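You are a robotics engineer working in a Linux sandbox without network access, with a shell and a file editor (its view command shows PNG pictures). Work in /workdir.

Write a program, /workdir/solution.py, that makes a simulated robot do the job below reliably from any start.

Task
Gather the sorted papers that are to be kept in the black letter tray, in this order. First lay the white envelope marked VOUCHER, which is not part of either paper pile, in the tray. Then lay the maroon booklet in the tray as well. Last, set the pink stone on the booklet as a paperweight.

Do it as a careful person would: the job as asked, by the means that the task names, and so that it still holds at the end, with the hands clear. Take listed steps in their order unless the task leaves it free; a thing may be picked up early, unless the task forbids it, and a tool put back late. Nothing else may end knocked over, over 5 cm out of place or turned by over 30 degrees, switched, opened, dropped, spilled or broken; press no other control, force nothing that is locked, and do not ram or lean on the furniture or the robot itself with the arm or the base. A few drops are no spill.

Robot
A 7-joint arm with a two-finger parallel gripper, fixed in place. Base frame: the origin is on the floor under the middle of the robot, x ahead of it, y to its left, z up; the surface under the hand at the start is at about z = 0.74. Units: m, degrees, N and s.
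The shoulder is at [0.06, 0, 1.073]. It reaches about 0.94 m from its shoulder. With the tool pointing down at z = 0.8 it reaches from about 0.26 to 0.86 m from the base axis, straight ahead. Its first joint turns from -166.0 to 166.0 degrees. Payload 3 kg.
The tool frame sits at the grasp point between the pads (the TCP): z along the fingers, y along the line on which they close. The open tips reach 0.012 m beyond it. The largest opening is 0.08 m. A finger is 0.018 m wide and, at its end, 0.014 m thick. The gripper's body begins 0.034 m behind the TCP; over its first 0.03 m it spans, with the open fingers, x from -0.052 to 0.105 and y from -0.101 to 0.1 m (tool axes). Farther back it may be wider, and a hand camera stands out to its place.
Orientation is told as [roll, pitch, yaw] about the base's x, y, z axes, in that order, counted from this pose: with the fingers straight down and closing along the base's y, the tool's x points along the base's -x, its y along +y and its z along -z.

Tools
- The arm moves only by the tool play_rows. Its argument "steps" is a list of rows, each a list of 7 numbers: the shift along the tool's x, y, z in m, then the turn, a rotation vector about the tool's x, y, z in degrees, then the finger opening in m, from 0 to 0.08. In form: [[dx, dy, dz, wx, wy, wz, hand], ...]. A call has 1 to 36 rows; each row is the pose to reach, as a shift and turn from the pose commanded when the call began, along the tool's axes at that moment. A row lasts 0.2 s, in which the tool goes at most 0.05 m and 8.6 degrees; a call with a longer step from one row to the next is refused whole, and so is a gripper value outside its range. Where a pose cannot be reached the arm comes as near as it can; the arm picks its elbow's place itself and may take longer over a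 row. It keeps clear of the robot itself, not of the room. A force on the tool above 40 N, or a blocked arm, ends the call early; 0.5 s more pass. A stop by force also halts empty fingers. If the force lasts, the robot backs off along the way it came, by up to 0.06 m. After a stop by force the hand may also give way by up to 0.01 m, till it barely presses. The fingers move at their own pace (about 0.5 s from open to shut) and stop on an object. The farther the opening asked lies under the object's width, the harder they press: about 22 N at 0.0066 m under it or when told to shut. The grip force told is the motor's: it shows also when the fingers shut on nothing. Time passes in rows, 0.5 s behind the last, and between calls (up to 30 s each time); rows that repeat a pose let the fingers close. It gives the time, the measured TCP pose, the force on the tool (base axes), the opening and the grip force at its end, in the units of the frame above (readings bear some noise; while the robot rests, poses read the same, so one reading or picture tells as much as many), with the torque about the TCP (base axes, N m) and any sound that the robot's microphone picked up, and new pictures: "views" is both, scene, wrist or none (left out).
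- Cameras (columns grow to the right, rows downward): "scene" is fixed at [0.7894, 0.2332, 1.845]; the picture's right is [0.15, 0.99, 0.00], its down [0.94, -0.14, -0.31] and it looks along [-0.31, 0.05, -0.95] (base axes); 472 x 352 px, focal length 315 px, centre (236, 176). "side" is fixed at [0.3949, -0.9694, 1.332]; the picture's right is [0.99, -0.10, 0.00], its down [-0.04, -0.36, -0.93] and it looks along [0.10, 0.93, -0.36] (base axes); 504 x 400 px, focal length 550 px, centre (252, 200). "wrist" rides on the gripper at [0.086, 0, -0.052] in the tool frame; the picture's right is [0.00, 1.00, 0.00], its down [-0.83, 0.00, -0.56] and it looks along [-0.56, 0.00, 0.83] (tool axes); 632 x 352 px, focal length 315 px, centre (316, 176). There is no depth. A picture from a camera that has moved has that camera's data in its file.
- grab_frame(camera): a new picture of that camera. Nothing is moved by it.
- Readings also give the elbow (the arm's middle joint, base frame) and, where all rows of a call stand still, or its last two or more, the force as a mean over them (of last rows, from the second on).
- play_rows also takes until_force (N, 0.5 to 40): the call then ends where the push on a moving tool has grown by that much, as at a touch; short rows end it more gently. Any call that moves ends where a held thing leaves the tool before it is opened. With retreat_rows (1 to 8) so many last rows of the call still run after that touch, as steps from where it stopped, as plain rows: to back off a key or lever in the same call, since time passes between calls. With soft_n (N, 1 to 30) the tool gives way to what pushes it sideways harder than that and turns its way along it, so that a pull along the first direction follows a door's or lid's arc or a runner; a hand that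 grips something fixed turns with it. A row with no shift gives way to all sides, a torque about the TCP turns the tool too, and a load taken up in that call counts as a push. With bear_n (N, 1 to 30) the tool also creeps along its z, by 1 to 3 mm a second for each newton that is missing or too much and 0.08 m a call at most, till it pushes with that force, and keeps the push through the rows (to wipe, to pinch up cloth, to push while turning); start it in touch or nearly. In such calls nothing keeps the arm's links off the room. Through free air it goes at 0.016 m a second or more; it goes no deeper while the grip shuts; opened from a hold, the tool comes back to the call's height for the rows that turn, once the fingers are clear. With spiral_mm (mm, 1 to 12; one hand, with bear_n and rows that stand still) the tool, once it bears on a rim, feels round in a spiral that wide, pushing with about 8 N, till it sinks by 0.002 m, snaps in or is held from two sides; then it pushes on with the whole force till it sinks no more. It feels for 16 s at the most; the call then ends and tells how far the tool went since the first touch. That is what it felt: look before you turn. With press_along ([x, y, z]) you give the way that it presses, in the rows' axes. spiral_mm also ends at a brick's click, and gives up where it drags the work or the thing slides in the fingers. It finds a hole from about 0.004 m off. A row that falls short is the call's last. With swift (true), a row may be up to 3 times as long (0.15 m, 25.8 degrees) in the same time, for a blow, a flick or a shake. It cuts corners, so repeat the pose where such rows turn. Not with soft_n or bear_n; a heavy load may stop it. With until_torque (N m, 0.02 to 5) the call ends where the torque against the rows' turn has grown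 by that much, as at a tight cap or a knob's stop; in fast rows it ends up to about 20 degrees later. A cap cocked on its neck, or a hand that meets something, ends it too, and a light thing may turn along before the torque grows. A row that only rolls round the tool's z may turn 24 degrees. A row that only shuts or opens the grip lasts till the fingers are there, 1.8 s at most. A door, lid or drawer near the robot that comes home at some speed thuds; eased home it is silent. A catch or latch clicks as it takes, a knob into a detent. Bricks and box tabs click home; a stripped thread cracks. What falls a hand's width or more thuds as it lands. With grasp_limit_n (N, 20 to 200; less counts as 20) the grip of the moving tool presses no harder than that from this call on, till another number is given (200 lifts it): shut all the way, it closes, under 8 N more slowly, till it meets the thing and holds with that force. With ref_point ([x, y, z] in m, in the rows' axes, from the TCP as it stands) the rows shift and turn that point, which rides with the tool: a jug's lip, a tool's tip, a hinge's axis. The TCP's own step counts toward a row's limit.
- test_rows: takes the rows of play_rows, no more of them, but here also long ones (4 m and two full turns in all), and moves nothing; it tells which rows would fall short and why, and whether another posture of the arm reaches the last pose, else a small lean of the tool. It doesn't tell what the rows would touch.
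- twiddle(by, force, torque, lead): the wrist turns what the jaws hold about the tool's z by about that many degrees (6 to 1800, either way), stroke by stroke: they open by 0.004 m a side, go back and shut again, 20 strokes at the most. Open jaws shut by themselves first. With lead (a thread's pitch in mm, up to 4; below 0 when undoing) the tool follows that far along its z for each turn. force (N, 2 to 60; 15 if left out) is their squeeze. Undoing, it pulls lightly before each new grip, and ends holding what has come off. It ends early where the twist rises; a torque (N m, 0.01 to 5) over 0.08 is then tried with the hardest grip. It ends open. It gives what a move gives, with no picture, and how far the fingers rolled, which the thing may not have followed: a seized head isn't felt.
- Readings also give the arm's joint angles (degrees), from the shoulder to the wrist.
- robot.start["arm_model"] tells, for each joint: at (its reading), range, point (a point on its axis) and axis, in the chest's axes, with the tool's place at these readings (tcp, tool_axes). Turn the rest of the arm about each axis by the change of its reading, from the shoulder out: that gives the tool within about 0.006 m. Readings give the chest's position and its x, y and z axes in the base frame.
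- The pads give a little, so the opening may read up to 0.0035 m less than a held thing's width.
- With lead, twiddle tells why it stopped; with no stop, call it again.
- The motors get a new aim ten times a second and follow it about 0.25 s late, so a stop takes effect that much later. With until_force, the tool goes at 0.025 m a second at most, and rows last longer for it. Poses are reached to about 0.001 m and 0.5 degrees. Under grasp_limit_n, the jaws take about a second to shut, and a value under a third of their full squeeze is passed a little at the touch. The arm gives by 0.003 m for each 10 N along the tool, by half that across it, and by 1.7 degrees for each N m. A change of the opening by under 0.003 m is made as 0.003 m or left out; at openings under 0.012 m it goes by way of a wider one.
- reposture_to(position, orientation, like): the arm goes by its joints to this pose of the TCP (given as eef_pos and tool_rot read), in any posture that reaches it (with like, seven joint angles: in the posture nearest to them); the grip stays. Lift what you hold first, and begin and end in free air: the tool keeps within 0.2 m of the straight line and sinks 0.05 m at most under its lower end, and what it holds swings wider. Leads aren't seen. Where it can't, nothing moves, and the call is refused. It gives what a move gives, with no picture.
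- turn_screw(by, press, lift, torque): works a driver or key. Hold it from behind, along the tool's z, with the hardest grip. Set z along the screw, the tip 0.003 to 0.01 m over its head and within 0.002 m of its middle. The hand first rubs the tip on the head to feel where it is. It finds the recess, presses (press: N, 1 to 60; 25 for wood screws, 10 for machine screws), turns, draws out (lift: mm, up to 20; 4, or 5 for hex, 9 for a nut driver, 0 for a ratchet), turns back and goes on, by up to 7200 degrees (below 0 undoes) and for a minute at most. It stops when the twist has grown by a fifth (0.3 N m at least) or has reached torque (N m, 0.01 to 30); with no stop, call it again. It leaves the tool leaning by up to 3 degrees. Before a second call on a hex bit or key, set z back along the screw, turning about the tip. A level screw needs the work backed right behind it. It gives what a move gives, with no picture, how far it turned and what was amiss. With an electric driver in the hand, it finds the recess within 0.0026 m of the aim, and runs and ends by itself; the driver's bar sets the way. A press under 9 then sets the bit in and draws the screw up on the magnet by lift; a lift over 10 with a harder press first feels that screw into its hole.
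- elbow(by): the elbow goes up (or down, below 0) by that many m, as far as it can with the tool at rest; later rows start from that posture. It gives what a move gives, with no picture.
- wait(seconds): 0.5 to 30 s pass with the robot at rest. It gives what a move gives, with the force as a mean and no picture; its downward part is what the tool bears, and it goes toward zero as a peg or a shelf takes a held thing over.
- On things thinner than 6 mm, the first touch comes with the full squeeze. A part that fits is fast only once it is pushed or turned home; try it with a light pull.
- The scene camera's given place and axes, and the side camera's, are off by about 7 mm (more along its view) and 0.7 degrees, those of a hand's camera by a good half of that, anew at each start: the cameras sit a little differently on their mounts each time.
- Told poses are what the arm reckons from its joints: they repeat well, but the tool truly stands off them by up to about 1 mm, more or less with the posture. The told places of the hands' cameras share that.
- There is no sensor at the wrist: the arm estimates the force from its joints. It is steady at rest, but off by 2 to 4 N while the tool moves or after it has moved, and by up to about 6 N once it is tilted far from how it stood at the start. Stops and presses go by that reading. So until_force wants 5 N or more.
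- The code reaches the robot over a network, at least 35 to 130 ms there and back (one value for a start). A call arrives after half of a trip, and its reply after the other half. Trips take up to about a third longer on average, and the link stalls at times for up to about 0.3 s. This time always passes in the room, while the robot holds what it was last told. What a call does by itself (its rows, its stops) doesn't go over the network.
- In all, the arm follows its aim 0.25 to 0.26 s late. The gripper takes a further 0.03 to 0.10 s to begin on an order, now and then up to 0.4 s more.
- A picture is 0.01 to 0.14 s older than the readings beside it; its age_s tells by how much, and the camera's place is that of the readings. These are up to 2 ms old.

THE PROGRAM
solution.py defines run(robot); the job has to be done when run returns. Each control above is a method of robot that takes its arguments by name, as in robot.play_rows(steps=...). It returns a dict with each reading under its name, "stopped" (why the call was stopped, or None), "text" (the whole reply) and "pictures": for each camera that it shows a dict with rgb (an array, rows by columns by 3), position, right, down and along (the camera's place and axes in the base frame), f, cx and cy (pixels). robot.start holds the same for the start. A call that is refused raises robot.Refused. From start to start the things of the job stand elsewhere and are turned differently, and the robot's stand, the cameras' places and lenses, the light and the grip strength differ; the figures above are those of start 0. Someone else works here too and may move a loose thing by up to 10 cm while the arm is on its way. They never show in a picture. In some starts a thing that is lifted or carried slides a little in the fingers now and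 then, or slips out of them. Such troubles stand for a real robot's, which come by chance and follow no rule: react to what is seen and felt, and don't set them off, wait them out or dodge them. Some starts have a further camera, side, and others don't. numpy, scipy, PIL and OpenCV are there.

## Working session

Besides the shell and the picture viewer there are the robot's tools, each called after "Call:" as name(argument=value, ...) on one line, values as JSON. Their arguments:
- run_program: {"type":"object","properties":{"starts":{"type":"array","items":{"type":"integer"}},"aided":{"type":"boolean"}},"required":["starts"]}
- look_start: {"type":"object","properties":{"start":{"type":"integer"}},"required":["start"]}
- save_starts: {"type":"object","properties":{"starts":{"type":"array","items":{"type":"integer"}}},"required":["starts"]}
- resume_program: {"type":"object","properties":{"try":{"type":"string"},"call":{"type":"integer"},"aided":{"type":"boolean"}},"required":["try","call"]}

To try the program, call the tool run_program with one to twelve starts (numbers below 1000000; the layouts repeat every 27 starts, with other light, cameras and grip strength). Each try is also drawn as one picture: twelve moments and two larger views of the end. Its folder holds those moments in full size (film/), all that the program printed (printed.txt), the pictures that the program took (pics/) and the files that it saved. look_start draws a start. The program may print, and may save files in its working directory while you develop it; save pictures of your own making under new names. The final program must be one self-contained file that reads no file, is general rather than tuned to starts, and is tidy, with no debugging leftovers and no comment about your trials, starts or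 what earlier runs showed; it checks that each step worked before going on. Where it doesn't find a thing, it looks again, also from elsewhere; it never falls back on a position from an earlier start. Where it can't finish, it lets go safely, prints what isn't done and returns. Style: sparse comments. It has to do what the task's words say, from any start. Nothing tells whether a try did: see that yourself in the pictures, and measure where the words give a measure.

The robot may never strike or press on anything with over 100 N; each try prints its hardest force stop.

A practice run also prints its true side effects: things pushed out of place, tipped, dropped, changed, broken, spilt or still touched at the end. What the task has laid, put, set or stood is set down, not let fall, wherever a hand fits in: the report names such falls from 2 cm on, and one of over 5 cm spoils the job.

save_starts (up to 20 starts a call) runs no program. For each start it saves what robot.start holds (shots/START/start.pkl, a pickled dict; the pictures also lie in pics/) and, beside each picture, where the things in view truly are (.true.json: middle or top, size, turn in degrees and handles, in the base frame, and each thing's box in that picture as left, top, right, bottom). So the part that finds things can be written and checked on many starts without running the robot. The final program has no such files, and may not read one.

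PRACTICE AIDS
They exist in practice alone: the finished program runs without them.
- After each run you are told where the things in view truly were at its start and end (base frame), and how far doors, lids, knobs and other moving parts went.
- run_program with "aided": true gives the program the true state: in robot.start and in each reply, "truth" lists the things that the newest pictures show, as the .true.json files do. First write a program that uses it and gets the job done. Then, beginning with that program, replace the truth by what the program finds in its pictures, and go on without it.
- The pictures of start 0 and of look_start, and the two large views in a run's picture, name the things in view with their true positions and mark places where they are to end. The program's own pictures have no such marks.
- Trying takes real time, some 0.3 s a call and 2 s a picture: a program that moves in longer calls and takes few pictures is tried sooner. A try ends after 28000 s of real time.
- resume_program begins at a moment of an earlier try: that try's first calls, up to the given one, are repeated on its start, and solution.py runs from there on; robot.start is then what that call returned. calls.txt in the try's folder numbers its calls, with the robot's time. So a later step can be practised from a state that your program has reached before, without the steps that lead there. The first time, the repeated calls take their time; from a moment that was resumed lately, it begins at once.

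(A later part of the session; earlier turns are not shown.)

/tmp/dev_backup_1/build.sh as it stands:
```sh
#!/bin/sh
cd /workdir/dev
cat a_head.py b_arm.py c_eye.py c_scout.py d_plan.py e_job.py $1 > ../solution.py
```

View /tmp/m.png

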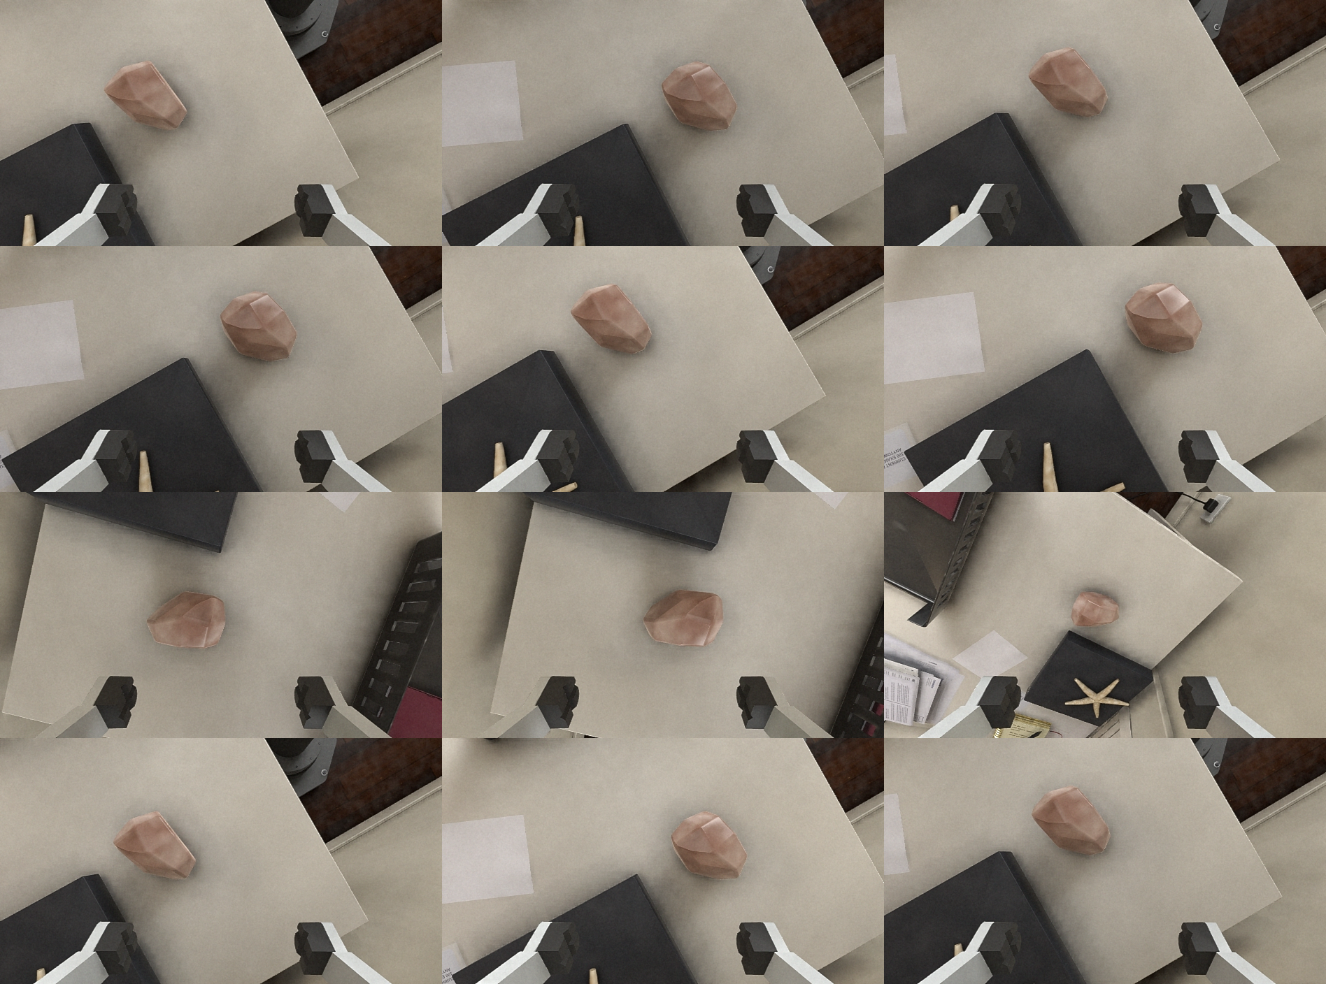

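```bash
cd /workdir/dev && wc -l *.py build.sh && cat build.sh && cat a_head.py b_arm.py
```

```text
   119 a_head.py
    37 arm.py
   113 b_arm.py
   258 c_eye.py
   185 c_scout.py
    54 c_stub.py
    18 common.py
    75 core.py
   111 d_plan.py
    72 d_stone.py
   231 e_job.py
    13 f1.py
    92 f_trace.py
    25 hull.py
    18 ik1.py
    22 ik2.py
    15 jumps.py
    17 lib.py
    15 mont.py
    19 p1.py
     1 q.py
    18 r1.py
    14 s1.py
    13 s2.py
    17 s3.py
    11 s4.py
    10 s5.py
    15 show.py
    20 sum.py
    60 t1.py
     6 t_ang.py
    13 t_desk.py
    32 t_model.py
    27 t_model2.py
    19 t_model3.py
    24 t_mount.py
    23 t_mount2.py
    23 t_paper.py
    27 t_right.py
    13 t_stone.py
    16 t_tray.py
    10 tile.py
     1 v.py
     6 x_end.py
    10 x_lift.py
    22 x_stone.py
     3 build.sh
  1963 total
#!/bin/sh
cd /workdir/dev
cat a_head.py b_arm.py c_eye.py c_scout.py d_plan.py d_stone.py e_job.py $1 > ../solution.py
"""Lay the voucher envelope and the maroon booklet in the letter tray, then the stone on top.

Both papers are wider than the jaws, so each is slid part way over the desk's front edge,
taken by its faces with a level hand, and let down into the tray along the lower finger.
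"""
from collections import namedtuple

import cv2
import numpy as np
from scipy import ndimage, optimize, special
from scipy.spatial.transform import Rotation

Paper = namedtuple('Paper', 'name length width thick overhang')
Spot = namedtuple('Spot', 'centre angle')
Stone = namedtuple('Stone', 'centre axes')
Press = namedtuple('Press', 'at yaw pitch grip')
Sighting = namedtuple('Sighting', 'spot sure support pixels')

ENVELOPE = Paper('envelope', 0.190, 0.098, 0.002, 0.034)
BOOKLET = Paper('booklet', 0.180, 0.108, 0.004, 0.037)
TRAY_LENGTH, TRAY_WIDTH, TRAY_HEIGHT, TRAY_FLOOR = 0.345, 0.255, 0.065, 0.004
# The stone's corners about its centre of mass, as it stands on its flat base.
STONE_SHAPE = np.array([
    [31, -3, -25], [-37, 6, -25], [13, -22, -25], [-32, -17, -25], [-20, 28, -25], [11, 22, -25], [37, 6, -15],
    [-46, -6, -6], [-32, -26, -4], [34, 18, -2], [40, -7, 0], [11, 32, 2], [25, -28, 2], [-20, 31, 2], [-4, -33, 5],
    [-42, 16, 6], [-7, -17, 23], [36, -2, 25], [21, 22, 25], [24, -23, 27], [30, -17, 30], [-13, 10, 31]]) / 1000
STONE_AREA = 0.0044
DESK_LENGTH, DESK_DEPTH, DESK_Z = 1.22, 0.8, 0.74
HOVER_Z = DESK_Z + 0.14
LOOK_Z = DESK_Z + 0.21
HIGH_Z = DESK_Z + 0.31
CLUTTER = 0.40
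CAMERA = np.array([0.086, 0.0, -0.052])
CARRY_Z = DESK_Z + TRAY_HEIGHT + 0.095
HELD = 0.0005
TIP, PALM = 0.012, -0.034
OPEN = 0.08
SQUARE = 8.0
WIGGLE = 0.015
DOWN = np.diag([-1.0, 1.0, -1.0])


class GiveUp(Exception):
    pass


def unit(deg):
    a = np.radians(deg)
    return np.stack([np.cos(a), np.sin(a)], -1)


def heading(v):
    return np.degrees(np.arctan2(v[1], v[0]))


def wrap(deg, period=360.0):
    return (deg + period / 2) % period - period / 2


def norm(v):
    return np.linalg.norm(v, axis=-1)


def lift(xy, z):
    xy = np.asarray(xy, float)
    return np.concatenate([xy, np.broadcast_to(z, xy.shape[:-1])[..., None]], -1)


def pose(xy, z, yaw, roll=0.0, pitch=0.0):
    return np.array([xy[0], xy[1], z, roll, pitch, yaw], float)


def axes_of(p):
    return Rotation.from_euler('xyz', p[..., 3:], degrees=True).as_matrix() @ DOWN


def tilt(axes):
    return np.degrees(np.arccos(np.clip(axes[..., 2, 2], -1, 1)))


def foot(stone):
    return stone.centre[2] + (STONE_SHAPE @ stone.axes[2]).min()


def corners(centre, angle, length, width):
    signs = np.array([[1, 1], [-1, 1], [-1, -1], [1, -1]]) / 2
    along, across = unit(angle)[..., None, :], unit(angle + 90)[..., None, :]
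    return np.asarray(centre)[..., None, :] + signs[:, :1] * length * along + signs[:, 1:] * width * across


def outline(paper, centre, angle):
    return corners(centre, angle, paper.length, paper.width)


def gap(a, b):
    """Separation of rectangles given by their corners; below zero they overlap."""
    a, b = np.broadcast_arrays(a, b)
    sides = np.concatenate([np.diff(a[..., :3, :], axis=-2), np.diff(b[..., :3, :], axis=-2)], -2)
    sides = np.swapaxes(sides / norm(sides)[..., None], -1, -2)
    pa, pb = a @ sides, b @ sides
    return np.maximum(pa.min(-2) - pb.max(-2), pb.min(-2) - pa.max(-2)).max(-1)


class Desk:
    """Coordinates on the desk: u runs along the front edge to the right, v inward from it."""

    def __init__(self, yaw, origin, end):
        self.yaw, self.origin, self.end = yaw, np.asarray(origin), end
        self.axes = unit(np.array([yaw, yaw + 90]))

    def at(self, uv):
        return self.origin + np.asarray(uv) @ self.axes

    def uv(self, xy):
        return (np.asarray(xy) - self.origin) @ self.axes.T

    def inset(self, xy):
        uv = self.uv(xy)
        return np.minimum(uv[..., 1], self.end - uv[..., 0])


class Arm:
    """Moves between poses [x, y, z, roll, pitch, yaw] in straight lines."""

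    def __init__(self, robot):
        self.robot = robot
        model = robot.start['arm_model']
        shoulder = np.array(robot.start['chest position']) + model['point'][0]
        self.shoulder, self.shoulder_z = shoulder[:2], shoulder[2]
        self.grip = OPEN
        self.pose = np.r_[robot.start['eef_pos'], robot.start['tool_rot']]
        self.read(robot.start, self.pose)

    def read(self, reply, aim):
        told = np.array(reply['tool_rot'], float)
        told = aim[3:] + wrap(told - aim[3:])
        reset = reply['stopped'] and 'measured one' in reply['stopped']
        self.pose = np.r_[reply['eef_pos'], told if reset or np.abs(told - aim[3:]).max() > 1.5 else aim[3:]]
        self.width = reply['gripper_width']
        self.force = np.array(reply['contact_force'])
        self.stopped = reply['stopped']
        self.joints = np.array(reply['joint angles'])

    def play(self, poses, grip=None, **options):
        """Runs through the poses; false if it was stopped or fell short."""
        self.grip = self.grip if grip is None else grip
        parts = np.array_split(np.array(poses), -(-len(poses) // 36))
        for part in parts:
            axes = axes_of(self.pose)
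            steps = [[*((p[:3] - self.pose[:3]) @ axes),
                      *Rotation.from_matrix(axes.T @ axes_of(p)).as_rotvec(degrees=True), self.grip] for p in part]
            self.read(self.robot.play_rows(steps=np.round(steps, 5).tolist(), **options), part[-1])
            if self.stopped or norm(self.pose[:3] - part[-1][:3]) > 0.015:
                return False
        return True

    def line(self, start, goal, step=0.04, spin=7.0):
        change = goal - start
        count = int(np.ceil(max(norm(change[:3]) / step, np.abs(change[3:]).sum() / spin, 1)))
        return [start + change * k / count for k in range(1, count + 1)]

    def move(self, *goals, grip=None, step=0.04, spin=7.0, **options):
        poses = [self.pose]
        for goal in goals:
            poses += self.line(poses[-1], goal, step, spin)
        poses = np.array(poses[1:])
        turned = np.cumsum(np.abs(np.diff(poses[:, 3:], axis=0, prepend=self.pose[None, 3:])).sum(1))
        return all(self.play(poses[turned // 160 == k], grip, **options) for k in np.unique(turned // 160))

    def feel(self, goal, step, slack):
        """Goes on until a touch; true if that is near the goal. An early one is felt again, as the force may err."""
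        width = self.width
        for _ in range(3):
            before = self.pose
            self.move(goal, step=step, until_force=6)
            near = norm(self.pose[:3] - goal[:3]) < slack
            if near or norm(self.pose[:3] - before[:3]) < 0.004 or self.width < width - 0.01:
                break
        return near

    def straighten(self, limit):
        """Brings the elbow back on top if it has swung aside. Only for use in free air."""
        if abs(self.joints[2]) < limit:
            return
        bearing, here = self.bearing(self.pose[:2]), self.pose
        like = [bearing, self.joints[1] * np.cos(np.radians(self.joints[2])), 0, self.joints[3], 0,
                self.joints[5], bearing - here[5]]
        try:
            reply = self.robot.reposture_to(position=here[:3].tolist(), orientation=wrap(here[3:]).tolist(),
                                            like=[float(a) for a in like])
        except self.robot.Refused:
            return
        self.read(reply, here)

    def travel(self, goal, grip=None):
        """Goes to a pose with an empty hand, well above the things on the desk."""
        if self.pose[2] < HOVER_Z - 0.02:
            self.move(self.raised(HOVER_Z))
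        self.straighten(25)
        for _ in range(2):
            arrived = self.move(np.r_[goal[:2], max(goal[2], HOVER_Z), goal[3:]], grip=grip)
            self.straighten(40 if arrived else 0)
            if arrived:
                return goal[2] >= HOVER_Z or self.move(goal)
        return False

    def raised(self, z):
        return np.r_[self.pose[:2], z, self.pose[3:]]

    def backed(self, distance, p=None):
        p = self.pose if p is None else p
        return np.r_[p[:3] - distance * axes_of(p)[:, 2], p[3:]]

    def bearing(self, xy):
        return heading((np.asarray(xy) - self.shoulder).T)

    def yaw_room(self, xy, yaw):
        """Degrees left to the wrist's stops."""
        twist = yaw - self.bearing(xy)
        return np.minimum(twist + 105, 195 - twist)

    def wrist(self, p):
        """Where the wrist is, from the shoulder."""
        axis = axes_of(p)[:, 2]
        back = p[:3] - 0.207 * axis - lift(self.shoulder, self.shoulder_z)
        outward = lift(unit(heading(back)), 0.0)
        outward -= axis * (outward @ axis)
        return back - 0.088 * outward / norm(outward)

    def reaches(self, p):
        wrist = self.wrist(p)
        return norm(wrist) < 0.692 and norm(wrist[:2]) > 0.17 and self.yaw_room(p[:2], p[5]) > 0
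```

```bash
cd /workdir/dev && cat c_eye.py
```

```text
def ramp(value, low, high):
    return np.clip((value - low) / (high - low), 0, 1)


def local(points, spot):
    return (points - spot.centre) @ unit(np.array([0, 90]) + spot.angle).T


def beyond(points, spot, length, width):
    """How far points lie outside a rectangle."""
    return (np.abs(local(points, spot)) - [length / 2, width / 2]).max(-1)


class View:
    """A picture with its camera. Colours are measured against the desk's tint."""

    def __init__(self, picture, opening=None):
        self.told_axes = np.array([picture[k] for k in ('right', 'down', 'along')], float)
        self.told_position = np.array(picture['position'], float)
        self.f, self.middle = picture['f'], np.array([picture['cx'], picture['cy']]) - 0.5
        self.rgb = cv2.GaussianBlur(picture['rgb'].astype(np.float32), (0, 0), 0.9)
        self.pixels = np.stack(np.meshgrid(*map(np.arange, self.rgb.shape[1::-1])), -1)
        self.clear = np.ones(self.rgb.shape[:2], bool)
        if opening is not None:
            x, y = np.moveaxis((self.pixels - self.middle) / self.f, -1, 0)
            inner = opening / 0.2 - 0.11
            self.clear = (y < 0.25) | (np.abs(x) < inner) | (np.abs(x) > inner + 0.3 + 1.3 * (y - 0.25))
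        self.blown = (self.rgb.min(2) > 244) & (self.rgb.max(2) > 252)
        grey = self.rgb.mean(2)
        self.light = grey / np.percentile(grey[self.clear], 92)
        self.seat(np.zeros(6))

    def seat(self, mount):
        """Corrects the told camera by a shift and a turn in its own axes."""
        self.position = self.told_position + mount[:3] @ self.told_axes
        self.axes = Rotation.from_rotvec(mount[3:]).as_matrix() @ self.told_axes

    def balance(self, tint):
        red, green, blue = np.moveaxis(np.log(self.rgb / tint + 4), -1, 0)
        self.red, self.blue = red - green, blue - green
        self.maroon = np.minimum(ramp(self.red, 0.2, 0.55), ramp(self.blue, -0.02, 0.14))
        # Paper is bluer than the desk, and its blue is the first to clip.
        bluer = (self.blue - self.red / 2) / 0.07 + 0.8 * ramp(self.rgb[..., 2], 246, 255)
        self.white = np.clip(bluer, -0.4, 1.4) * ramp(self.light, 0.4, 0.6)
        self.black = (1 - ramp(self.light, 0.35, 0.55)) * (1 - self.maroon)

    def shows(self, paper):
        return self.white if paper is ENVELOPE else self.maroon

    def project(self, points):
        seen = (points - self.position) @ self.axes.T
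        return self.middle + self.f * seen[..., :2] / np.maximum(seen[..., 2:], 1e-3)

    def rays(self, pixels):
        rays = lift((pixels - self.middle) / self.f, 1.0) @ self.axes
        return rays / norm(rays)[..., None]

    def ground(self, pixels, z):
        rays = self.rays(pixels)
        return self.position[:2] + rays[..., :2] * (z - self.position[2]) / np.minimum(rays[..., 2:], -1e-3)

    def sample(self, image, xy, z):
        """Values of an image at points on a level; NaN where they are out of sight."""
        at = np.moveaxis(self.project(lift(xy, z))[..., ::-1], -1, 0)
        return ndimage.map_coordinates(np.where(self.clear, image, np.nan), at, order=1, cval=np.nan)

    def edges(self, image, xy, outward, z, reach):
        """Where an image drops most on short lines through the points, and by how much."""
        t = np.arange(-reach - 0.004, reach + 0.0041, 0.0005)
        lines = self.sample(image, xy[:, None] + t[:, None] * outward[..., None, :], z)
        drop = -ndimage.gaussian_filter1d(lines, 3, order=1, truncate=2.7)[:, 8:-8]
        best, rows = np.nan_to_num(drop, nan=-1).argmax(1) + 8, np.arange(len(xy))
        return xy + t[best, None] * outward, lines[rows, best - 8] - lines[rows, best + 8]


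def guess_desk(views, shoulder):
    """The front edge, roughly: a long straight line with light behind it and the dark floor before it."""
    yaws, distances = np.arange(-180.0, 10, 2), np.arange(0.1, 0.45, 0.01)
    u, v = np.meshgrid(np.arange(-0.6, 0.8, 0.025), np.arange(0.0, 0.6, 0.01))
    score = np.zeros((len(yaws), len(distances)))
    for view in views:
        for i, yaw in enumerate(yaws):
            bright = view.sample(ramp(view.light, 0.3, 0.55), Desk(yaw, shoulder, 0).at(np.stack([u, v], -1)), DESK_Z)
            at = lambda step: bright[10 + step:10 + step + len(distances)]
            score[i] += np.nansum(at(1) * at(4) * at(9) * (1 - at(-1)) * (1 - at(-4)), 1) * 0.025
    i, j = np.unravel_index(score.argmax(), score.shape)
    return Desk(yaws[i], shoulder + distances[j] * unit(yaws[i] + 90), 0.6) if score[i, j] > 0.25 else None


def measure_desk(view, desk, shoulder):
    """The front edge and the right end, from a picture taken over the desk along that edge."""
    for reach in (0.06, 0.015):
        us = np.arange(0.1, 0.62, 0.005)
        found, drop = view.edges(view.light, desk.at(np.c_[us, 0 * us]), -desk.axes[1], DESK_Z, reach)
        u, v = desk.uv(found[drop > 0.35]).T
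        if len(u) < 25:
            return None
        pairs = np.argwhere(u[:, None] - u > 0.05).T
        slopes = (v[pairs[0]] - v[pairs[1]]) / (u[pairs[0]] - u[pairs[1]])
        near = np.abs(v - v[pairs[0], None] - slopes[:, None] * (u - u[pairs[0], None])) < 0.0012
        near = near[near.sum(1).argmax()]
        slope, offset = np.polyfit(u[near], v[near], 1)
        yaw = desk.yaw + np.degrees(np.arctan(slope))
        inward = unit(yaw + 90)
        desk = Desk(yaw, shoulder + inward * ((desk.at([0, offset]) - shoulder) @ inward), desk.end)
    us = np.arange(0.45, 1.0, 0.002)
    strip = desk.at(np.stack(np.meshgrid(us, np.arange(0.02, 0.36, 0.01)), -1))
    profile = np.ma.median(np.ma.masked_invalid(view.sample(view.light, strip, DESK_Z)), 0).filled(0)
    ends = np.flatnonzero(profile[8:] < 0.8 * profile[:-8])
    if near.sum() < 20 or not len(ends):
        return None
    return Desk(desk.yaw, desk.origin, us[ends[0] + 7])


def desk_tint(view, desk):
    on_desk = desk.inset(view.ground(view.pixels, DESK_Z))
    colours = view.rgb[view.clear & (on_desk > 0.02) & (view.light > 0.6) & (view.rgb.max(2) < 252)]
    return np.median(colours / colours.mean(1, keepdims=True), 0)


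def rectangles(view, image, desk, z, length, width, count):
    """The places on the desk where a rectangle stands out most from what lies round it."""
    cell = 0.005
    grid = desk.at(np.stack(np.meshgrid(np.arange(-0.7, desk.end + 0.1, cell), np.arange(-0.12, 0.55, cell)), -1))
    plan = np.nan_to_num(view.sample(image, grid, z)).astype(np.float32)
    span = np.arange(-int(0.75 * length / cell), int(0.75 * length / cell) + 1) * cell
    window = np.stack(np.meshgrid(span, span), -1)
    angles, scores = np.arange(0, 180, 5), []
    for angle in angles:
        out = beyond(window, Spot(0, angle), length, width)
        inside, ring = out < -0.002, (out > 0.003) & (out < 0.025)
        scores.append(cv2.filter2D(plan, -1, inside / inside.sum() - ring / ring.sum(), borderType=cv2.BORDER_CONSTANT))
    score, angle = np.max(scores, 0), angles[np.argmax(scores, 0)] + desk.yaw
    for _ in range(count):
        peak = np.unravel_index(score.argmax(), score.shape)
        if score[peak] < 0.15:
            return
        yield Spot(grid[peak], angle[peak])
        score[norm(grid - grid[peak]) < width] = 0


def fit_paper(view, paper, spot, z):
    """Fits the paper's outline, give or take a little in scale, to the edges near a spot."""
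    steps, scale = np.linspace(0.06, 0.94, 24)[:, None, None], 1.0

    def misfit(x, points):
        return beyond(points, Spot(x[:2], np.degrees(x[2])), paper.length * x[3], paper.width * x[3])

    for reach in (0.014, 0.007, 0.004):
        ends = corners(*spot, paper.length * scale, paper.width * scale)
        points = (ends + steps * (np.roll(ends, -1, 0) - ends)).reshape(-1, 2)
        outward = np.tile(unit(spot.angle + np.array([90, 180, 270, 0])), (24, 1))
        found, drop = view.edges(view.shows(paper), points, outward, z, reach)
        strong = drop > 0.22
        if strong.sum() < 12:
            return None
        x = optimize.least_squares(lambda x: np.r_[misfit(x, found[strong]), 0.02 * (x[3] - 1)],
                                   [*spot.centre, np.radians(spot.angle), 1.0], loss='soft_l1', f_scale=0.001).x
        spot, scale = Spot(x[:2], np.degrees(x[2])), np.clip(x[3], 0.93, 1.07)
    good = strong & (np.abs(misfit(np.r_[x[:3], scale], found)) < 0.003)
    sides = good.reshape(24, 4).mean(0)
    sure = sides[1::2].min() > 0.25 and sides[::2].max() > 0.6 and sides.mean() > 0.58
    return Sighting(spot, sure, sides.mean(), view.project(lift(found[good], z)))


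def fit_mount(pairs, paper, z):
    """The wrist camera's error on its mount, from views of one paper; None if they disagree."""
    def misfit(x):
        spot, out = Spot(x[6:8], np.degrees(x[8])), []
        for view, sighting in pairs:
            view.seat(x[:6])
            out.append(beyond(view.ground(sighting.pixels, z), spot, paper.length + x[9], paper.width + x[10]))
        return np.r_[np.concatenate(out), x[:3] * 0.6, x[3:6] * 0.5, x[9:] * 1.5]

    first = pairs[0][1].spot
    fit = optimize.least_squares(misfit, np.r_[np.zeros(6), first.centre, np.radians(first.angle), 0, 0])
    return fit.x[:6] if np.percentile(np.abs(fit.fun), 80) < 0.0018 and norm(fit.x[:3]) < 0.018 else None


def tray_faces(spot):
    """The tray's floor and walls; the spot's angle points to the open front."""
    a, b, c, d = corners(*spot, TRAY_LENGTH, TRAY_WIDTH)
    wall = np.array([a + 0.12 * (d - a), a, b, c, d, d + 0.12 * (a - d)])
    low, high = lift(wall, DESK_Z), lift(wall, DESK_Z + TRAY_HEIGHT)
    return np.array([low[1:5]] + [[low[i], low[i + 1], high[i + 1], high[i]] for i in range(5)])


def fit_tray(view, desk, guesses):
    """Shifts the tray's silhouette onto the black in a picture. Gives the spot and how well it fits."""
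    on_desk = desk.inset(view.ground(view.pixels, DESK_Z)) > 0
    weight = (view.clear * (view.black * (1 + on_desk) - 1) * (1 - view.maroon)).astype(np.float32)

    def cover(x):
        mask = np.zeros(weight.shape, np.uint8)
        for face in view.project(tray_faces(Spot(x[:2], 300 * x[2]))):
            cv2.fillConvexPoly(mask, np.clip(face * 16, -1e6, 1e6).astype(np.int32), 1, shift=4)
        return mask

    def descend(x, size):
        options = dict(initial_simplex=x + size * np.eye(4, 3), xatol=0.0004, fatol=50)
        return optimize.minimize(lambda x: -np.vdot(weight, cover(x)), x, method='Nelder-Mead', options=options)

    starts = [np.r_[spot.centre, spot.angle / 300] for spot in guesses]
    best = min((descend(descend(x, 0.03).x, 0.008) for x in starts), key=lambda fit: fit.fun)
    inside = (cover(best.x) > 0) & view.clear
    share = view.black[inside].sum() / max(inside.sum(), 1)
    gain = (-best.fun - np.vdot(weight, cover(starts[0]))) / weight.size
    return Spot(best.x[:2], 300 * best.x[2]), share, gain


def see_stone(view, desk, z):
    """The corners of the stone's silhouette in pixels, or None. z is about its height."""
    u, v = np.moveaxis(desk.uv(view.ground(view.pixels, z)), -1, 0)
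    on_desk = (desk.inset(view.ground(view.pixels, DESK_Z)) > 0) & (u > desk.end - DESK_LENGTH) & (v < DESK_DEPTH)
    pink = (view.red > 0.1) & (view.red < 0.5) & (view.red + view.blue > 0.03) & (view.light > 0.25)
    pink = ndimage.median_filter(pink & on_desk & view.clear, 3)
    size = 2 * int(max(0.004 * view.f / (view.position[2] - z), 1)) + 1
    pink |= ndimage.binary_fill_holes(pink) & (view.red < 0.3) & (view.light > 0.5)
    pink = cv2.morphologyEx(pink.astype(np.uint8), cv2.MORPH_OPEN, cv2.getStructuringElement(cv2.MORPH_ELLIPSE, (size, size)))
    best = 0, None
    for contour in cv2.findContours(pink, cv2.RETR_EXTERNAL, cv2.CHAIN_APPROX_SIMPLE)[0]:
        hull = cv2.convexHull(contour)[:, 0]
        if len(hull) < 4 or cv2.contourArea(contour) < 0.6 * cv2.contourArea(hull):
            continue
        area = cv2.contourArea(view.ground(hull, z).astype(np.float32)) * -view.rays(hull.mean(0))[2]
        if 0.3 < area / STONE_AREA < 2.2 and area > best[0]:
            best = area, hull
    return best[1]


def tangents(view, hull):
    """Planes through the camera that touch a silhouette where it is not cut off, as normals and offsets."""
    ways = unit(np.arange(0, 360, 10))
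    reach = (hull - view.middle) @ ways.T
    column, row = hull[reach.argmax(0)].T
    whole = ndimage.binary_erosion(view.clear, iterations=6)[row, column]
    normals = (lift(ways, -reach.max(0) / view.f) @ view.axes)[whole]
    normals /= norm(normals)[:, None]
    return np.c_[normals, normals @ view.position]


def fit_stone(planes):
    """The pose in which the stone's shape touches the planes best, and by how much it misses them."""
    normals, offsets = planes[:, :3], planes[:, 3]
    random = np.random.default_rng(0)
    turns = Rotation.from_quat(random.normal(size=(6000, 4)))
    for spread in (0.15, 0.08, 0.04, 0.02, 0.01, 0):
        room = offsets - (normals @ turns.as_matrix() @ STONE_SHAPE.T).max(2)
        centres = room @ np.linalg.pinv(normals).T
        miss = np.abs(room - centres @ normals.T).mean(1)
        best = np.argsort(miss)[:40]
        turns = Rotation.from_rotvec(random.normal(0, spread, (800, 3))) * turns[np.tile(best, 20)]
    axes = turns[0].as_matrix()
    if tilt(axes) < 15:
        axes = Rotation.from_euler('z', heading(axes[:, 0]), degrees=True).as_matrix()
    return Stone(centres[best[0]], axes), miss[best[0]]
```

```bash
cd /workdir/dev && cat c_scout.py d_plan.py d_stone.py
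```

```text
class Scout:
    """Finds the desk and the things on it, moving the hand's camera as needed."""

    def __init__(self, robot, arm):
        self.robot, self.arm = robot, arm
        self.mount = np.zeros(6)
        self.tint = self.desk = self.tray = self.stone = None
        self.spots = {}

    def wrist(self):
        views = []
        while len(views) < 4 and not (views and views[-1].blown.mean() < 0.03):
            views.append(View(self.robot.grab_frame(camera='wrist')['pictures']['wrist'], self.arm.width))
        view = min(views, key=lambda view: view.blown.mean())
        view.seat(self.mount)
        if self.tint is not None:
            view.balance(self.tint)
        return view

    def scene(self):
        view = View(self.robot.grab_frame(camera='scene')['pictures']['scene'])
        if self.desk:
            view.balance(desk_tint(view, self.desk))
        return view

    def look_at(self, xy, z=LOOK_Z, yaw=None):
        """A wrist picture from above with the point near its middle."""
        arm, desk = self.arm, self.desk
        yaw = arm.bearing(xy) if yaw is None else yaw
        for pitch in (0, 10, 20, 30):
            camera = axes_of(pose([0, 0], 0, 0, pitch=pitch)) @ CAMERA
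            at = xy - (camera[0] + (z + camera[2] - DESK_Z) * np.tan(np.radians(30 - pitch))) * unit(yaw)
            if norm(at - arm.shoulder) > 0.34:
                break
        at = arm.shoulder + np.clip(norm(at - arm.shoulder), 0.34, 0.68) * unit(arm.bearing(at))
        at = desk.at(np.clip(desk.uv(at), [desk.end - DESK_LENGTH + 0.2, -1], [desk.end - 0.04, 1]))
        arm.travel(pose(at, z, yaw, pitch=pitch), OPEN)
        return self.wrist()

    def leads(self, last_seen, spot_in):
        """Places worth a close look: where a thing was last seen, then whatever wider views suggest."""
        if last_seen is not None:
            yield last_seen
            yield from spot_in(self.look_at(last_seen, HIGH_Z))
        yield from spot_in(self.scene())
        for v, z in ((0.17, HIGH_Z), (0.45, HIGH_Z), (0.15, LOOK_Z)):
            for u in np.arange(0.15, DESK_LENGTH, 0.22):
                yield from spot_in(self.look_at(self.desk.at([self.desk.end - u, v]), z))
            yield from spot_in(self.scene())

    def survey(self):
        arm, views = self.arm, []
        for bearing in (15, -20, 50):
            arm.travel(pose(arm.shoulder + 0.42 * unit(bearing), HIGH_Z, bearing - 80), OPEN)
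            views += [self.wrist(), self.scene()]
            rough = guess_desk(views, arm.shoulder)
            if rough:
                arm.travel(pose(rough.at([0.36, 0.15]), HIGH_Z, rough.yaw))
                along_edge = self.wrist()
                self.desk = measure_desk(along_edge, rough, arm.shoulder)
            if self.desk:
                break
        else:
            raise GiveUp("the desk's edge was not found")
        self.tint = desk_tint(along_edge, self.desk)
        self.calibrate()
        along_edge.seat(self.mount)
        along_edge.balance(self.tint)
        self.desk = measure_desk(along_edge, self.desk, arm.shoulder) or self.desk
        self.find_tray()
        seen = self.paper(along_edge, ENVELOPE)
        if seen:
            self.spots[ENVELOPE] = seen.spot

    def calibrate(self):
        """Looks at the booklet from several sides to learn how the camera sits on the hand."""
        for _ in range(3):
            centre = self.find(BOOKLET).centre
            views = []
            for twist, height, aside in ((-50, 0.19, 0.0), (10, 0.3, 0.12), (70, 0.25, -0.1), (140, 0.19, 0.0)):
                yaw = self.arm.bearing(centre) + twist
                views.append(self.look_at(centre + aside * unit(yaw + 90), DESK_Z + height, yaw))
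            pairs = [(view, seen) for view in views for seen in [self.paper(view, BOOKLET)] if seen and seen.sure]
            mount = fit_mount(pairs, BOOKLET, DESK_Z + BOOKLET.thick / 2) if len(pairs) > 2 else None
            if mount is not None:
                self.mount = mount
                return

    def in_tray(self, points, margin=0.0):
        return self.tray is not None and beyond(points, self.tray, TRAY_LENGTH, TRAY_WIDTH).max() < -margin

    def paper(self, view, paper):
        """The best sighting of a paper in a view, or None."""
        sightings = []
        for spot in rectangles(view, view.shows(paper), self.desk, DESK_Z, paper.length, paper.width, 3):
            seen = fit_paper(view, paper, spot, DESK_Z + paper.thick + TRAY_FLOOR * self.in_tray(spot.centre))
            if seen and seen.support > 0.3 and self.desk.uv(seen.spot.centre)[1] < CLUTTER:
                sightings.append(seen)
        return max(sightings, key=lambda seen: (seen.sure, seen.support), default=None)

    def find(self, paper):
        def spot_in(view):
            seen = self.paper(view, paper)
            return [seen.spot.centre] if seen else []

        for xy in self.leads(self.spots[paper].centre if paper in self.spots else None, spot_in):
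            for attempt in range(4):
                u, v = self.desk.uv(xy)
                if attempt == 0 and v < 0.06 and u > 0.3:
                    view = self.look_at(self.desk.at([u, 0.07]), yaw=self.desk.yaw)
                else:
                    view = self.look_at(xy, yaw=self.arm.bearing(xy) + (0, 0, 70, 140)[attempt])
                seen = self.paper(view, paper)
                if seen is None:
                    break
                if seen.sure and norm(seen.spot.centre - xy) < 0.08:
                    self.spots[paper] = seen.spot
                    return seen.spot
                xy = seen.spot.centre
        raise GiveUp(f'the {paper.name} was not found')

    def still_there(self, paper):
        """False if the hand's camera shows that a paper has left its spot."""
        view, spot = self.wrist(), self.spots[paper]
        points = np.concatenate([corners(*spot, k * paper.length, j * paper.width)
                                 for k in (0.2, 0.5, 0.85) for j in (0.25, 0.75)])
        likeness = np.maximum(view.shows(paper), view.blown & (paper is ENVELOPE))
        return (view.sample(likeness, points, DESK_Z + paper.thick) < 0.3).mean() < 0.12

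    def find_tray(self):
        def spot_in(view):
            black = view.black * (self.desk.inset(view.ground(view.pixels, DESK_Z)) > 0)
            return [s.centre for s in rectangles(view, black, self.desk, DESK_Z + 0.02, TRAY_LENGTH, TRAY_WIDTH, 1)]

        for xy in self.leads(self.tray and self.tray.centre, spot_in):
            for _ in range(3):
                view = self.look_at(xy, DESK_Z + 0.40)
                spot, share, _ = fit_tray(view, self.desk, [Spot(xy, angle) for angle in range(0, 360, 45)])
                if share < 0.68:
                    break
                if norm(spot.centre - xy) < 0.05:
                    self.tray = spot
                    return spot
                xy = spot.centre
        raise GiveUp('the tray was not found')

    def look_down_on(self, centre, side, back):
        arm = self.arm
        yaw = arm.bearing(centre[:2]) + (165 if norm(centre[:2] - arm.shoulder) > 0.55 else 30)
        at = centre[:2] + back * unit(yaw) + side * unit(yaw + 90)
        arm.travel(pose(at, max(centre[2] + 0.13, HOVER_Z + 0.04), yaw, pitch=32), OPEN)
        return self.wrist()

    def find_stone(self):
        def spot_in(view):
            hull = see_stone(view, self.desk, DESK_Z + 0.05)
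            return [] if hull is None else [view.ground(hull.mean(0), DESK_Z + 0.05)]

        for xy in self.leads(self.stone and self.stone.centre[:2], spot_in):
            aim = lift(xy, DESK_Z + 0.05)
            for attempt in range(4):
                side, back = ((0.06, 0.06), (0.04, 0.08), (0.06, 0.09), (0.03, 0.04))[attempt]
                views = [self.look_down_on(aim, way * side, back) for way in (1, -1)]
                seen = [(view, hull) for view in views for hull in [see_stone(view, self.desk, aim[2])] if hull is not None]
                if not seen:
                    break
                planes = [tangents(*pair) for pair in seen]
                if len(seen) == 2 and min(map(len, planes)) > 24:
                    stone, miss = fit_stone(np.vstack(planes))
                    if miss < 0.0012 + 0.0003 * attempt and -0.01 < foot(stone) - DESK_Z < 0.09:
                        self.stone = stone
                        return stone
                aim = lift(seen[-1][0].ground(seen[-1][1].mean(0), aim[2]), aim[2])
        raise GiveUp('the stone was not found')

    def stone_still_there(self):
        view, stone = self.wrist(), self.stone
        hull = see_stone(view, self.desk, stone.centre[2])
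        planes = [] if hull is None else tangents(view, hull)
        if len(planes) < 12:
            return False
        reach = (planes[:, :3] @ (stone.centre + STONE_SHAPE @ stone.axes.T).T).max(1)
        return np.median(np.abs(reach - planes[:, 3])) < 0.0035


class Planner:
    """Finds slides that bring a paper to the front edge, square to it and touching nothing."""

    MARGIN = 0.008

    def __init__(self, arm, desk, tray):
        self.arm, self.desk = arm, desk
        self.tray = corners(tray.centre, tray.angle, TRAY_LENGTH, TRAY_WIDTH)
        beyond_end = corners(desk.at([desk.end + 0.26, 0.2]), desk.yaw, 0.4, 1.0)
        back_of_desk = corners(desk.at([0.0, 0.60]), desk.yaw, 2.0, 0.4)
        self.tall, self.flat = [self.tray, beyond_end], [self.tray, back_of_desk]
        u, v = np.meshgrid(np.arange(desk.end - 0.08, -0.45, -0.02), np.arange(0.085, 0.29, 0.02))
        places = desk.at(np.c_[u.ravel(), v.ravel()])
        distance = norm(places - arm.shoulder)
        self.places = places[(distance > 0.33) & (distance < 0.75)]

    def clearance(self, paper, centres, angles, others):
        shape = outline(paper, centres, angles)
        return np.min([gap(shape, other) for other in self.flat + others], axis=0)

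    def slide_clearance(self, paper, starts, goals, angle, others):
        """Least clearance on straight slides; a paper that starts close to something may leave it."""
        starts, goals = np.broadcast_arrays(starts, goals)
        path = starts + np.linspace(0, 1, 14).reshape((-1,) + (1,) * starts.ndim) * (goals - starts)
        shape = outline(paper, path, angle)
        gaps = np.array([gap(shape, other) for other in self.flat + others])
        leaving = (gaps[:, :1] < self.MARGIN) & (gaps > gaps[:, :1] - 0.001)
        gaps[:, :-1] = np.where(leaving, np.maximum(gaps, self.MARGIN), gaps)[:, :-1]
        return gaps.min(axis=(0, 1))

    def route(self, paper, spot, others):
        """The place to turn at, the turn, and the goal at the edge; None if there is no way."""
        desk = self.desk
        skew = wrap(spot.angle - desk.yaw, 180)
        square = abs(skew) < SQUARE
        us = np.arange(desk.end - 0.125, 0.39, -0.015)
        if square and 0.38 < desk.uv(spot.centre)[0] < desk.end - 0.11:
            us = np.r_[us, desk.uv(spot.centre)[0]]
        goals = desk.at(np.c_[us, np.full(len(us), paper.width / 2 - paper.overhang)])
        places = np.vstack([spot.centre, self.places])
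        first = self.slide_clearance(paper, spot.centre, places, spot.angle, others)
        first[0] = 1.0
        last = self.slide_clearance(paper, places[:, None], goals[None], desk.yaw + skew * square, others)
        length = norm(places - spot.centre)[:, None] + norm(places[:, None] - goals)
        length += np.abs(us - 0.5) + 0.12 * (np.arange(len(places)) > 0)[:, None]
        best = None
        for turn in [0.0] if square else [-skew, -skew + np.copysign(180, skew)]:
            room = np.minimum(first[:, None], last)
            if turn:
                angles = spot.angle + np.linspace(0, turn, 16)[:, None]
                turning = self.clearance(paper, places[None], angles, others).min(0) - WIGGLE
                hand = np.min([gap(corners(places, a, 0.22, 0.11), self.tray) for a in angles[::3, 0]], axis=0)
                turning = np.minimum(turning, hand - WIGGLE)
                if desk.inset(spot.centre) < 0.07 or not self.press(paper, spot, spot.centre, True):
                    turning[0] = -1
                room = np.minimum(room, turning[:, None])
            cost = length + 0.003 * abs(turn) + 8 * np.maximum(0.03 - room, 0)
            cost[room < self.MARGIN] = np.inf
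            i, j = np.unravel_index(cost.argmin(), cost.shape)
            if np.isfinite(cost[i, j]) and (best is None or cost[i, j] < best[0]):
                best = cost[i, j], (places[i] if i else None), turn, goals[j]
        return best and best[1:]

    def parking(self, paper, spot, other, other_spot):
        """A place for the other paper that opens a route for this one."""
        fixed = [outline(paper, *spot)]
        room = self.slide_clearance(other, other_spot.centre, self.places, other_spot.angle, fixed)
        final = self.clearance(other, self.places, other_spot.angle, fixed)
        places = self.places[(room >= self.MARGIN) & (final > 0.02)]
        for place in sorted(places, key=lambda p: p @ self.desk.axes[0] - p @ self.desk.axes[1])[:40]:
            if self.route(paper, spot, [outline(other, place, other_spot.angle)]):
                return place
        return None

    def bare_place(self):
        """An open place on the desk, well within reach."""
        room = np.minimum(gap(corners(self.places, 0.0, 0.01, 0.01), self.tray) - 0.06, self.desk.inset(self.places))
        return self.places[np.argmax(np.minimum(room, 0.16) - np.abs(norm(self.places - self.arm.shoulder) - 0.52) / 2)]

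    def hand_room(self, xy, yaw):
        body, camera = corners(xy, yaw, 0.09, 0.204), corners(xy - 0.07 * unit(yaw), yaw, 0.08, 0.06)
        return min(gap(part, thing) for part in (body, camera) for thing in self.tall)

    def press(self, paper, spot, goal, spread_only=False, turn=0.0):
        """Where and how to set the fingertips on a paper for a slide to the goal."""
        along, across = unit(spot.angle), unit(spot.angle + 90)
        bearing = self.arm.bearing(spot.centre)
        yaws = bearing + 45 + wrap(spot.angle + 90 - bearing - 45, 180) + np.array([-180, 0, 180])
        options = [(abs(b) + 2 * abs(a), a, b, yaw, 0.0, OPEN) for yaw in yaws for a in (0, -0.02, 0.02)
                   for b in (0, -0.012, 0.012, -0.024, 0.024) if not (spread_only and (a or b))]
        if not spread_only:
            options += [(0.2 + abs(a) + abs(b) + pitch / 500, a, b, bearing + twist, pitch, 0.0)
                        for a in (0, -0.035, 0.035, -0.065, 0.065) for b in (0, -0.025, 0.025)
                        for twist, pitch in [(t, 0.0) for t in range(-60, 180, 30)] + [(165, 20.0), (165, 35.0)]]
        best = None
        for cost, a, b, yaw, pitch, grip in options:
            if best and cost > best[0]:
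                continue
            at = spot.centre + a * along + b * across
            ends = [(at, yaw), (at + goal - spot.centre, yaw + turn)]
            if not all(self.arm.reaches(pose(xy, z, y, pitch=pitch)) for xy, y in ends for z in (DESK_Z, HOVER_Z)):
                continue
            tips = [xy + s * (grip / 2 + 0.007) * unit(y + 90) for xy, y in ends for s in (-1, 1)]
            if self.desk.inset(tips).min() < 0.018 or min(self.hand_room(*end) for end in ends) < 0.004:
                continue
            cost += abs(yaw - self.arm.pose[5]) / 1e5 + max(0, 25 - min(self.arm.yaw_room(*end) for end in ends)) / 1e3
            if best is None or cost < best[0]:
                best = cost, Press(at, yaw, pitch, grip)


class StonePlanner:
    """Chooses a grip on the stone and a way to set it down that leaves it as upright as it can."""

    ATTITUDES = np.array([pose([0, 0], 0, 0, roll, pitch) for roll in range(-20, 21, 5) for pitch in range(-20, 41, 5)])
    # Boxes round the open fingers, the body and the camera: x from, x to, half the y span, front z.
    HAND = np.array([[-0.01, 0.01, 0.055, TIP], [-0.052, 0.052, 0.101, PALM], [0.0, 0.105, 0.05, PALM]])

    def __init__(self, arm, tray):
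        self.arm = arm
        rim = tray_faces(tray)[1:, 2:]
        rim = np.linspace(rim[:, 0], rim[:, 1], 50).reshape(-1, 3)
        self.walls = np.vstack([rim, rim - [0, 0, TRAY_HEIGHT / 2]])

    def floor_room(self, axes):
        """How far the hand's lowest point lies above the tool point."""
        x0, x1, half, front = self.HAND.T
        x, y, z = axes[..., 2, :].T[..., None]
        return (np.minimum(x0 * x, x1 * x) - half * np.abs(y) + front * z).min(-1)

    def strain(self, p):
        """How awkward a pose is for the arm and among the tray's walls; infinite if it can't be taken."""
        x0, x1, half, front = self.HAND.T
        x, y, z = ((self.walls - p[:3]) @ axes_of(p)).T[..., None]
        room = np.max([x0 - x, x - x1, np.abs(y) - half, z - front], axis=0).min()
        if room < 0.003 or not self.arm.reaches(p) or self.arm.yaw_room(p[:2], p[5]) < 10:
            return np.inf
        wrist = self.arm.wrist(p)
        return 30 * max(0.02 - room, 0) + 5 * max(0.3 - norm(wrist[:2]), norm(wrist) - 0.66, 0)

    def grips(self, stone):
        """Poses that take the stone as deep as the palm allows, and how far its bulges lie off the pads."""
        yaws = self.arm.bearing(stone.centre[:2]) + np.arange(-95, 186, 3)
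        poses = (self.ATTITUDES[:, None] + yaws[:, None] * np.eye(6)[5]).reshape(-1, 6)
        axes = axes_of(poses)
        x, y, z = np.moveaxis(STONE_SHAPE @ stone.axes.T @ axes, -1, 0)
        depth = np.minimum(z.min(1) - PALM - 0.002, 0.002)
        poses[:, :3] = stone.centre + axes[..., 1] * (y.max(1) + y.min(1))[:, None] / 2 + axes[..., 2] * depth[:, None]
        width = np.ptp(y, axis=1)
        off = sum(np.hypot((w * x).sum(1), (w * z).sum(1) - depth) for w in special.softmax([y / 0.002, -y / 0.002], -1))
        fit = (width < 0.072) & (poses[:, 2] + self.floor_room(axes) > foot(stone) + 0.002)
        return poses[fit], (off / 0.04 + width / 0.01)[fit]

    def plan(self, stone, target):
        """The hand's poses to take the stone and to set it on the target point, or None."""
        picks, weakness = self.grips(stone)
        held = np.swapaxes(axes_of(picks), 1, 2) @ stone.axes
        offsets = ((stone.centre - picks[:, :3])[:, None] @ axes_of(picks))[:, 0]
        hands = axes_of(self.ATTITUDES)
        ends = hands @ held[:, None]
        heights = -(ends[..., 2, :] @ STONE_SHAPE.T).min(-1) - offsets @ hands[:, 2].T
        roll, pitch = picks[:, 3:5].T
        care = 1 + 20 * norm(target - stone.centre) * (tilt(stone.axes) > 0)
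        cost = (care * weakness + np.abs(roll) / 50 + np.maximum(pitch, -3 * pitch) / 100)[:, None] + tilt(ends) / 6
        cost[heights + self.floor_room(hands) < 0.002] = np.inf
        best = np.inf, None
        for i in np.argsort(cost.min(1)):
            pick_cost = self.strain(picks[i]) if cost[i].min() < best[0] else np.inf
            for j in np.argsort(cost[i])[:5]:
                for change in range(-270, 271, 10) if pick_cost + cost[i, j] < best[0] else ():
                    put = pose([0, 0], 0, picks[i, 5] + change, *self.ATTITUDES[j, 3:5])
                    put[:3] = lift(target[:2] - axes_of(put)[:2] @ offsets[i], target[2] + heights[i, j])
                    total = pick_cost + cost[i, j] + abs(change) / 400 + self.strain(put)
                    if total < best[0]:
                        best = total, (picks[i], put)
        return best[1]

    def way_out(self, stone):
        """The direction away from the nearest of the tray's walls."""
        away = stone.centre[:2] - self.walls[:, :2]
        return unit(heading((away / norm(away)[:, None] ** 5).sum(0)))
```

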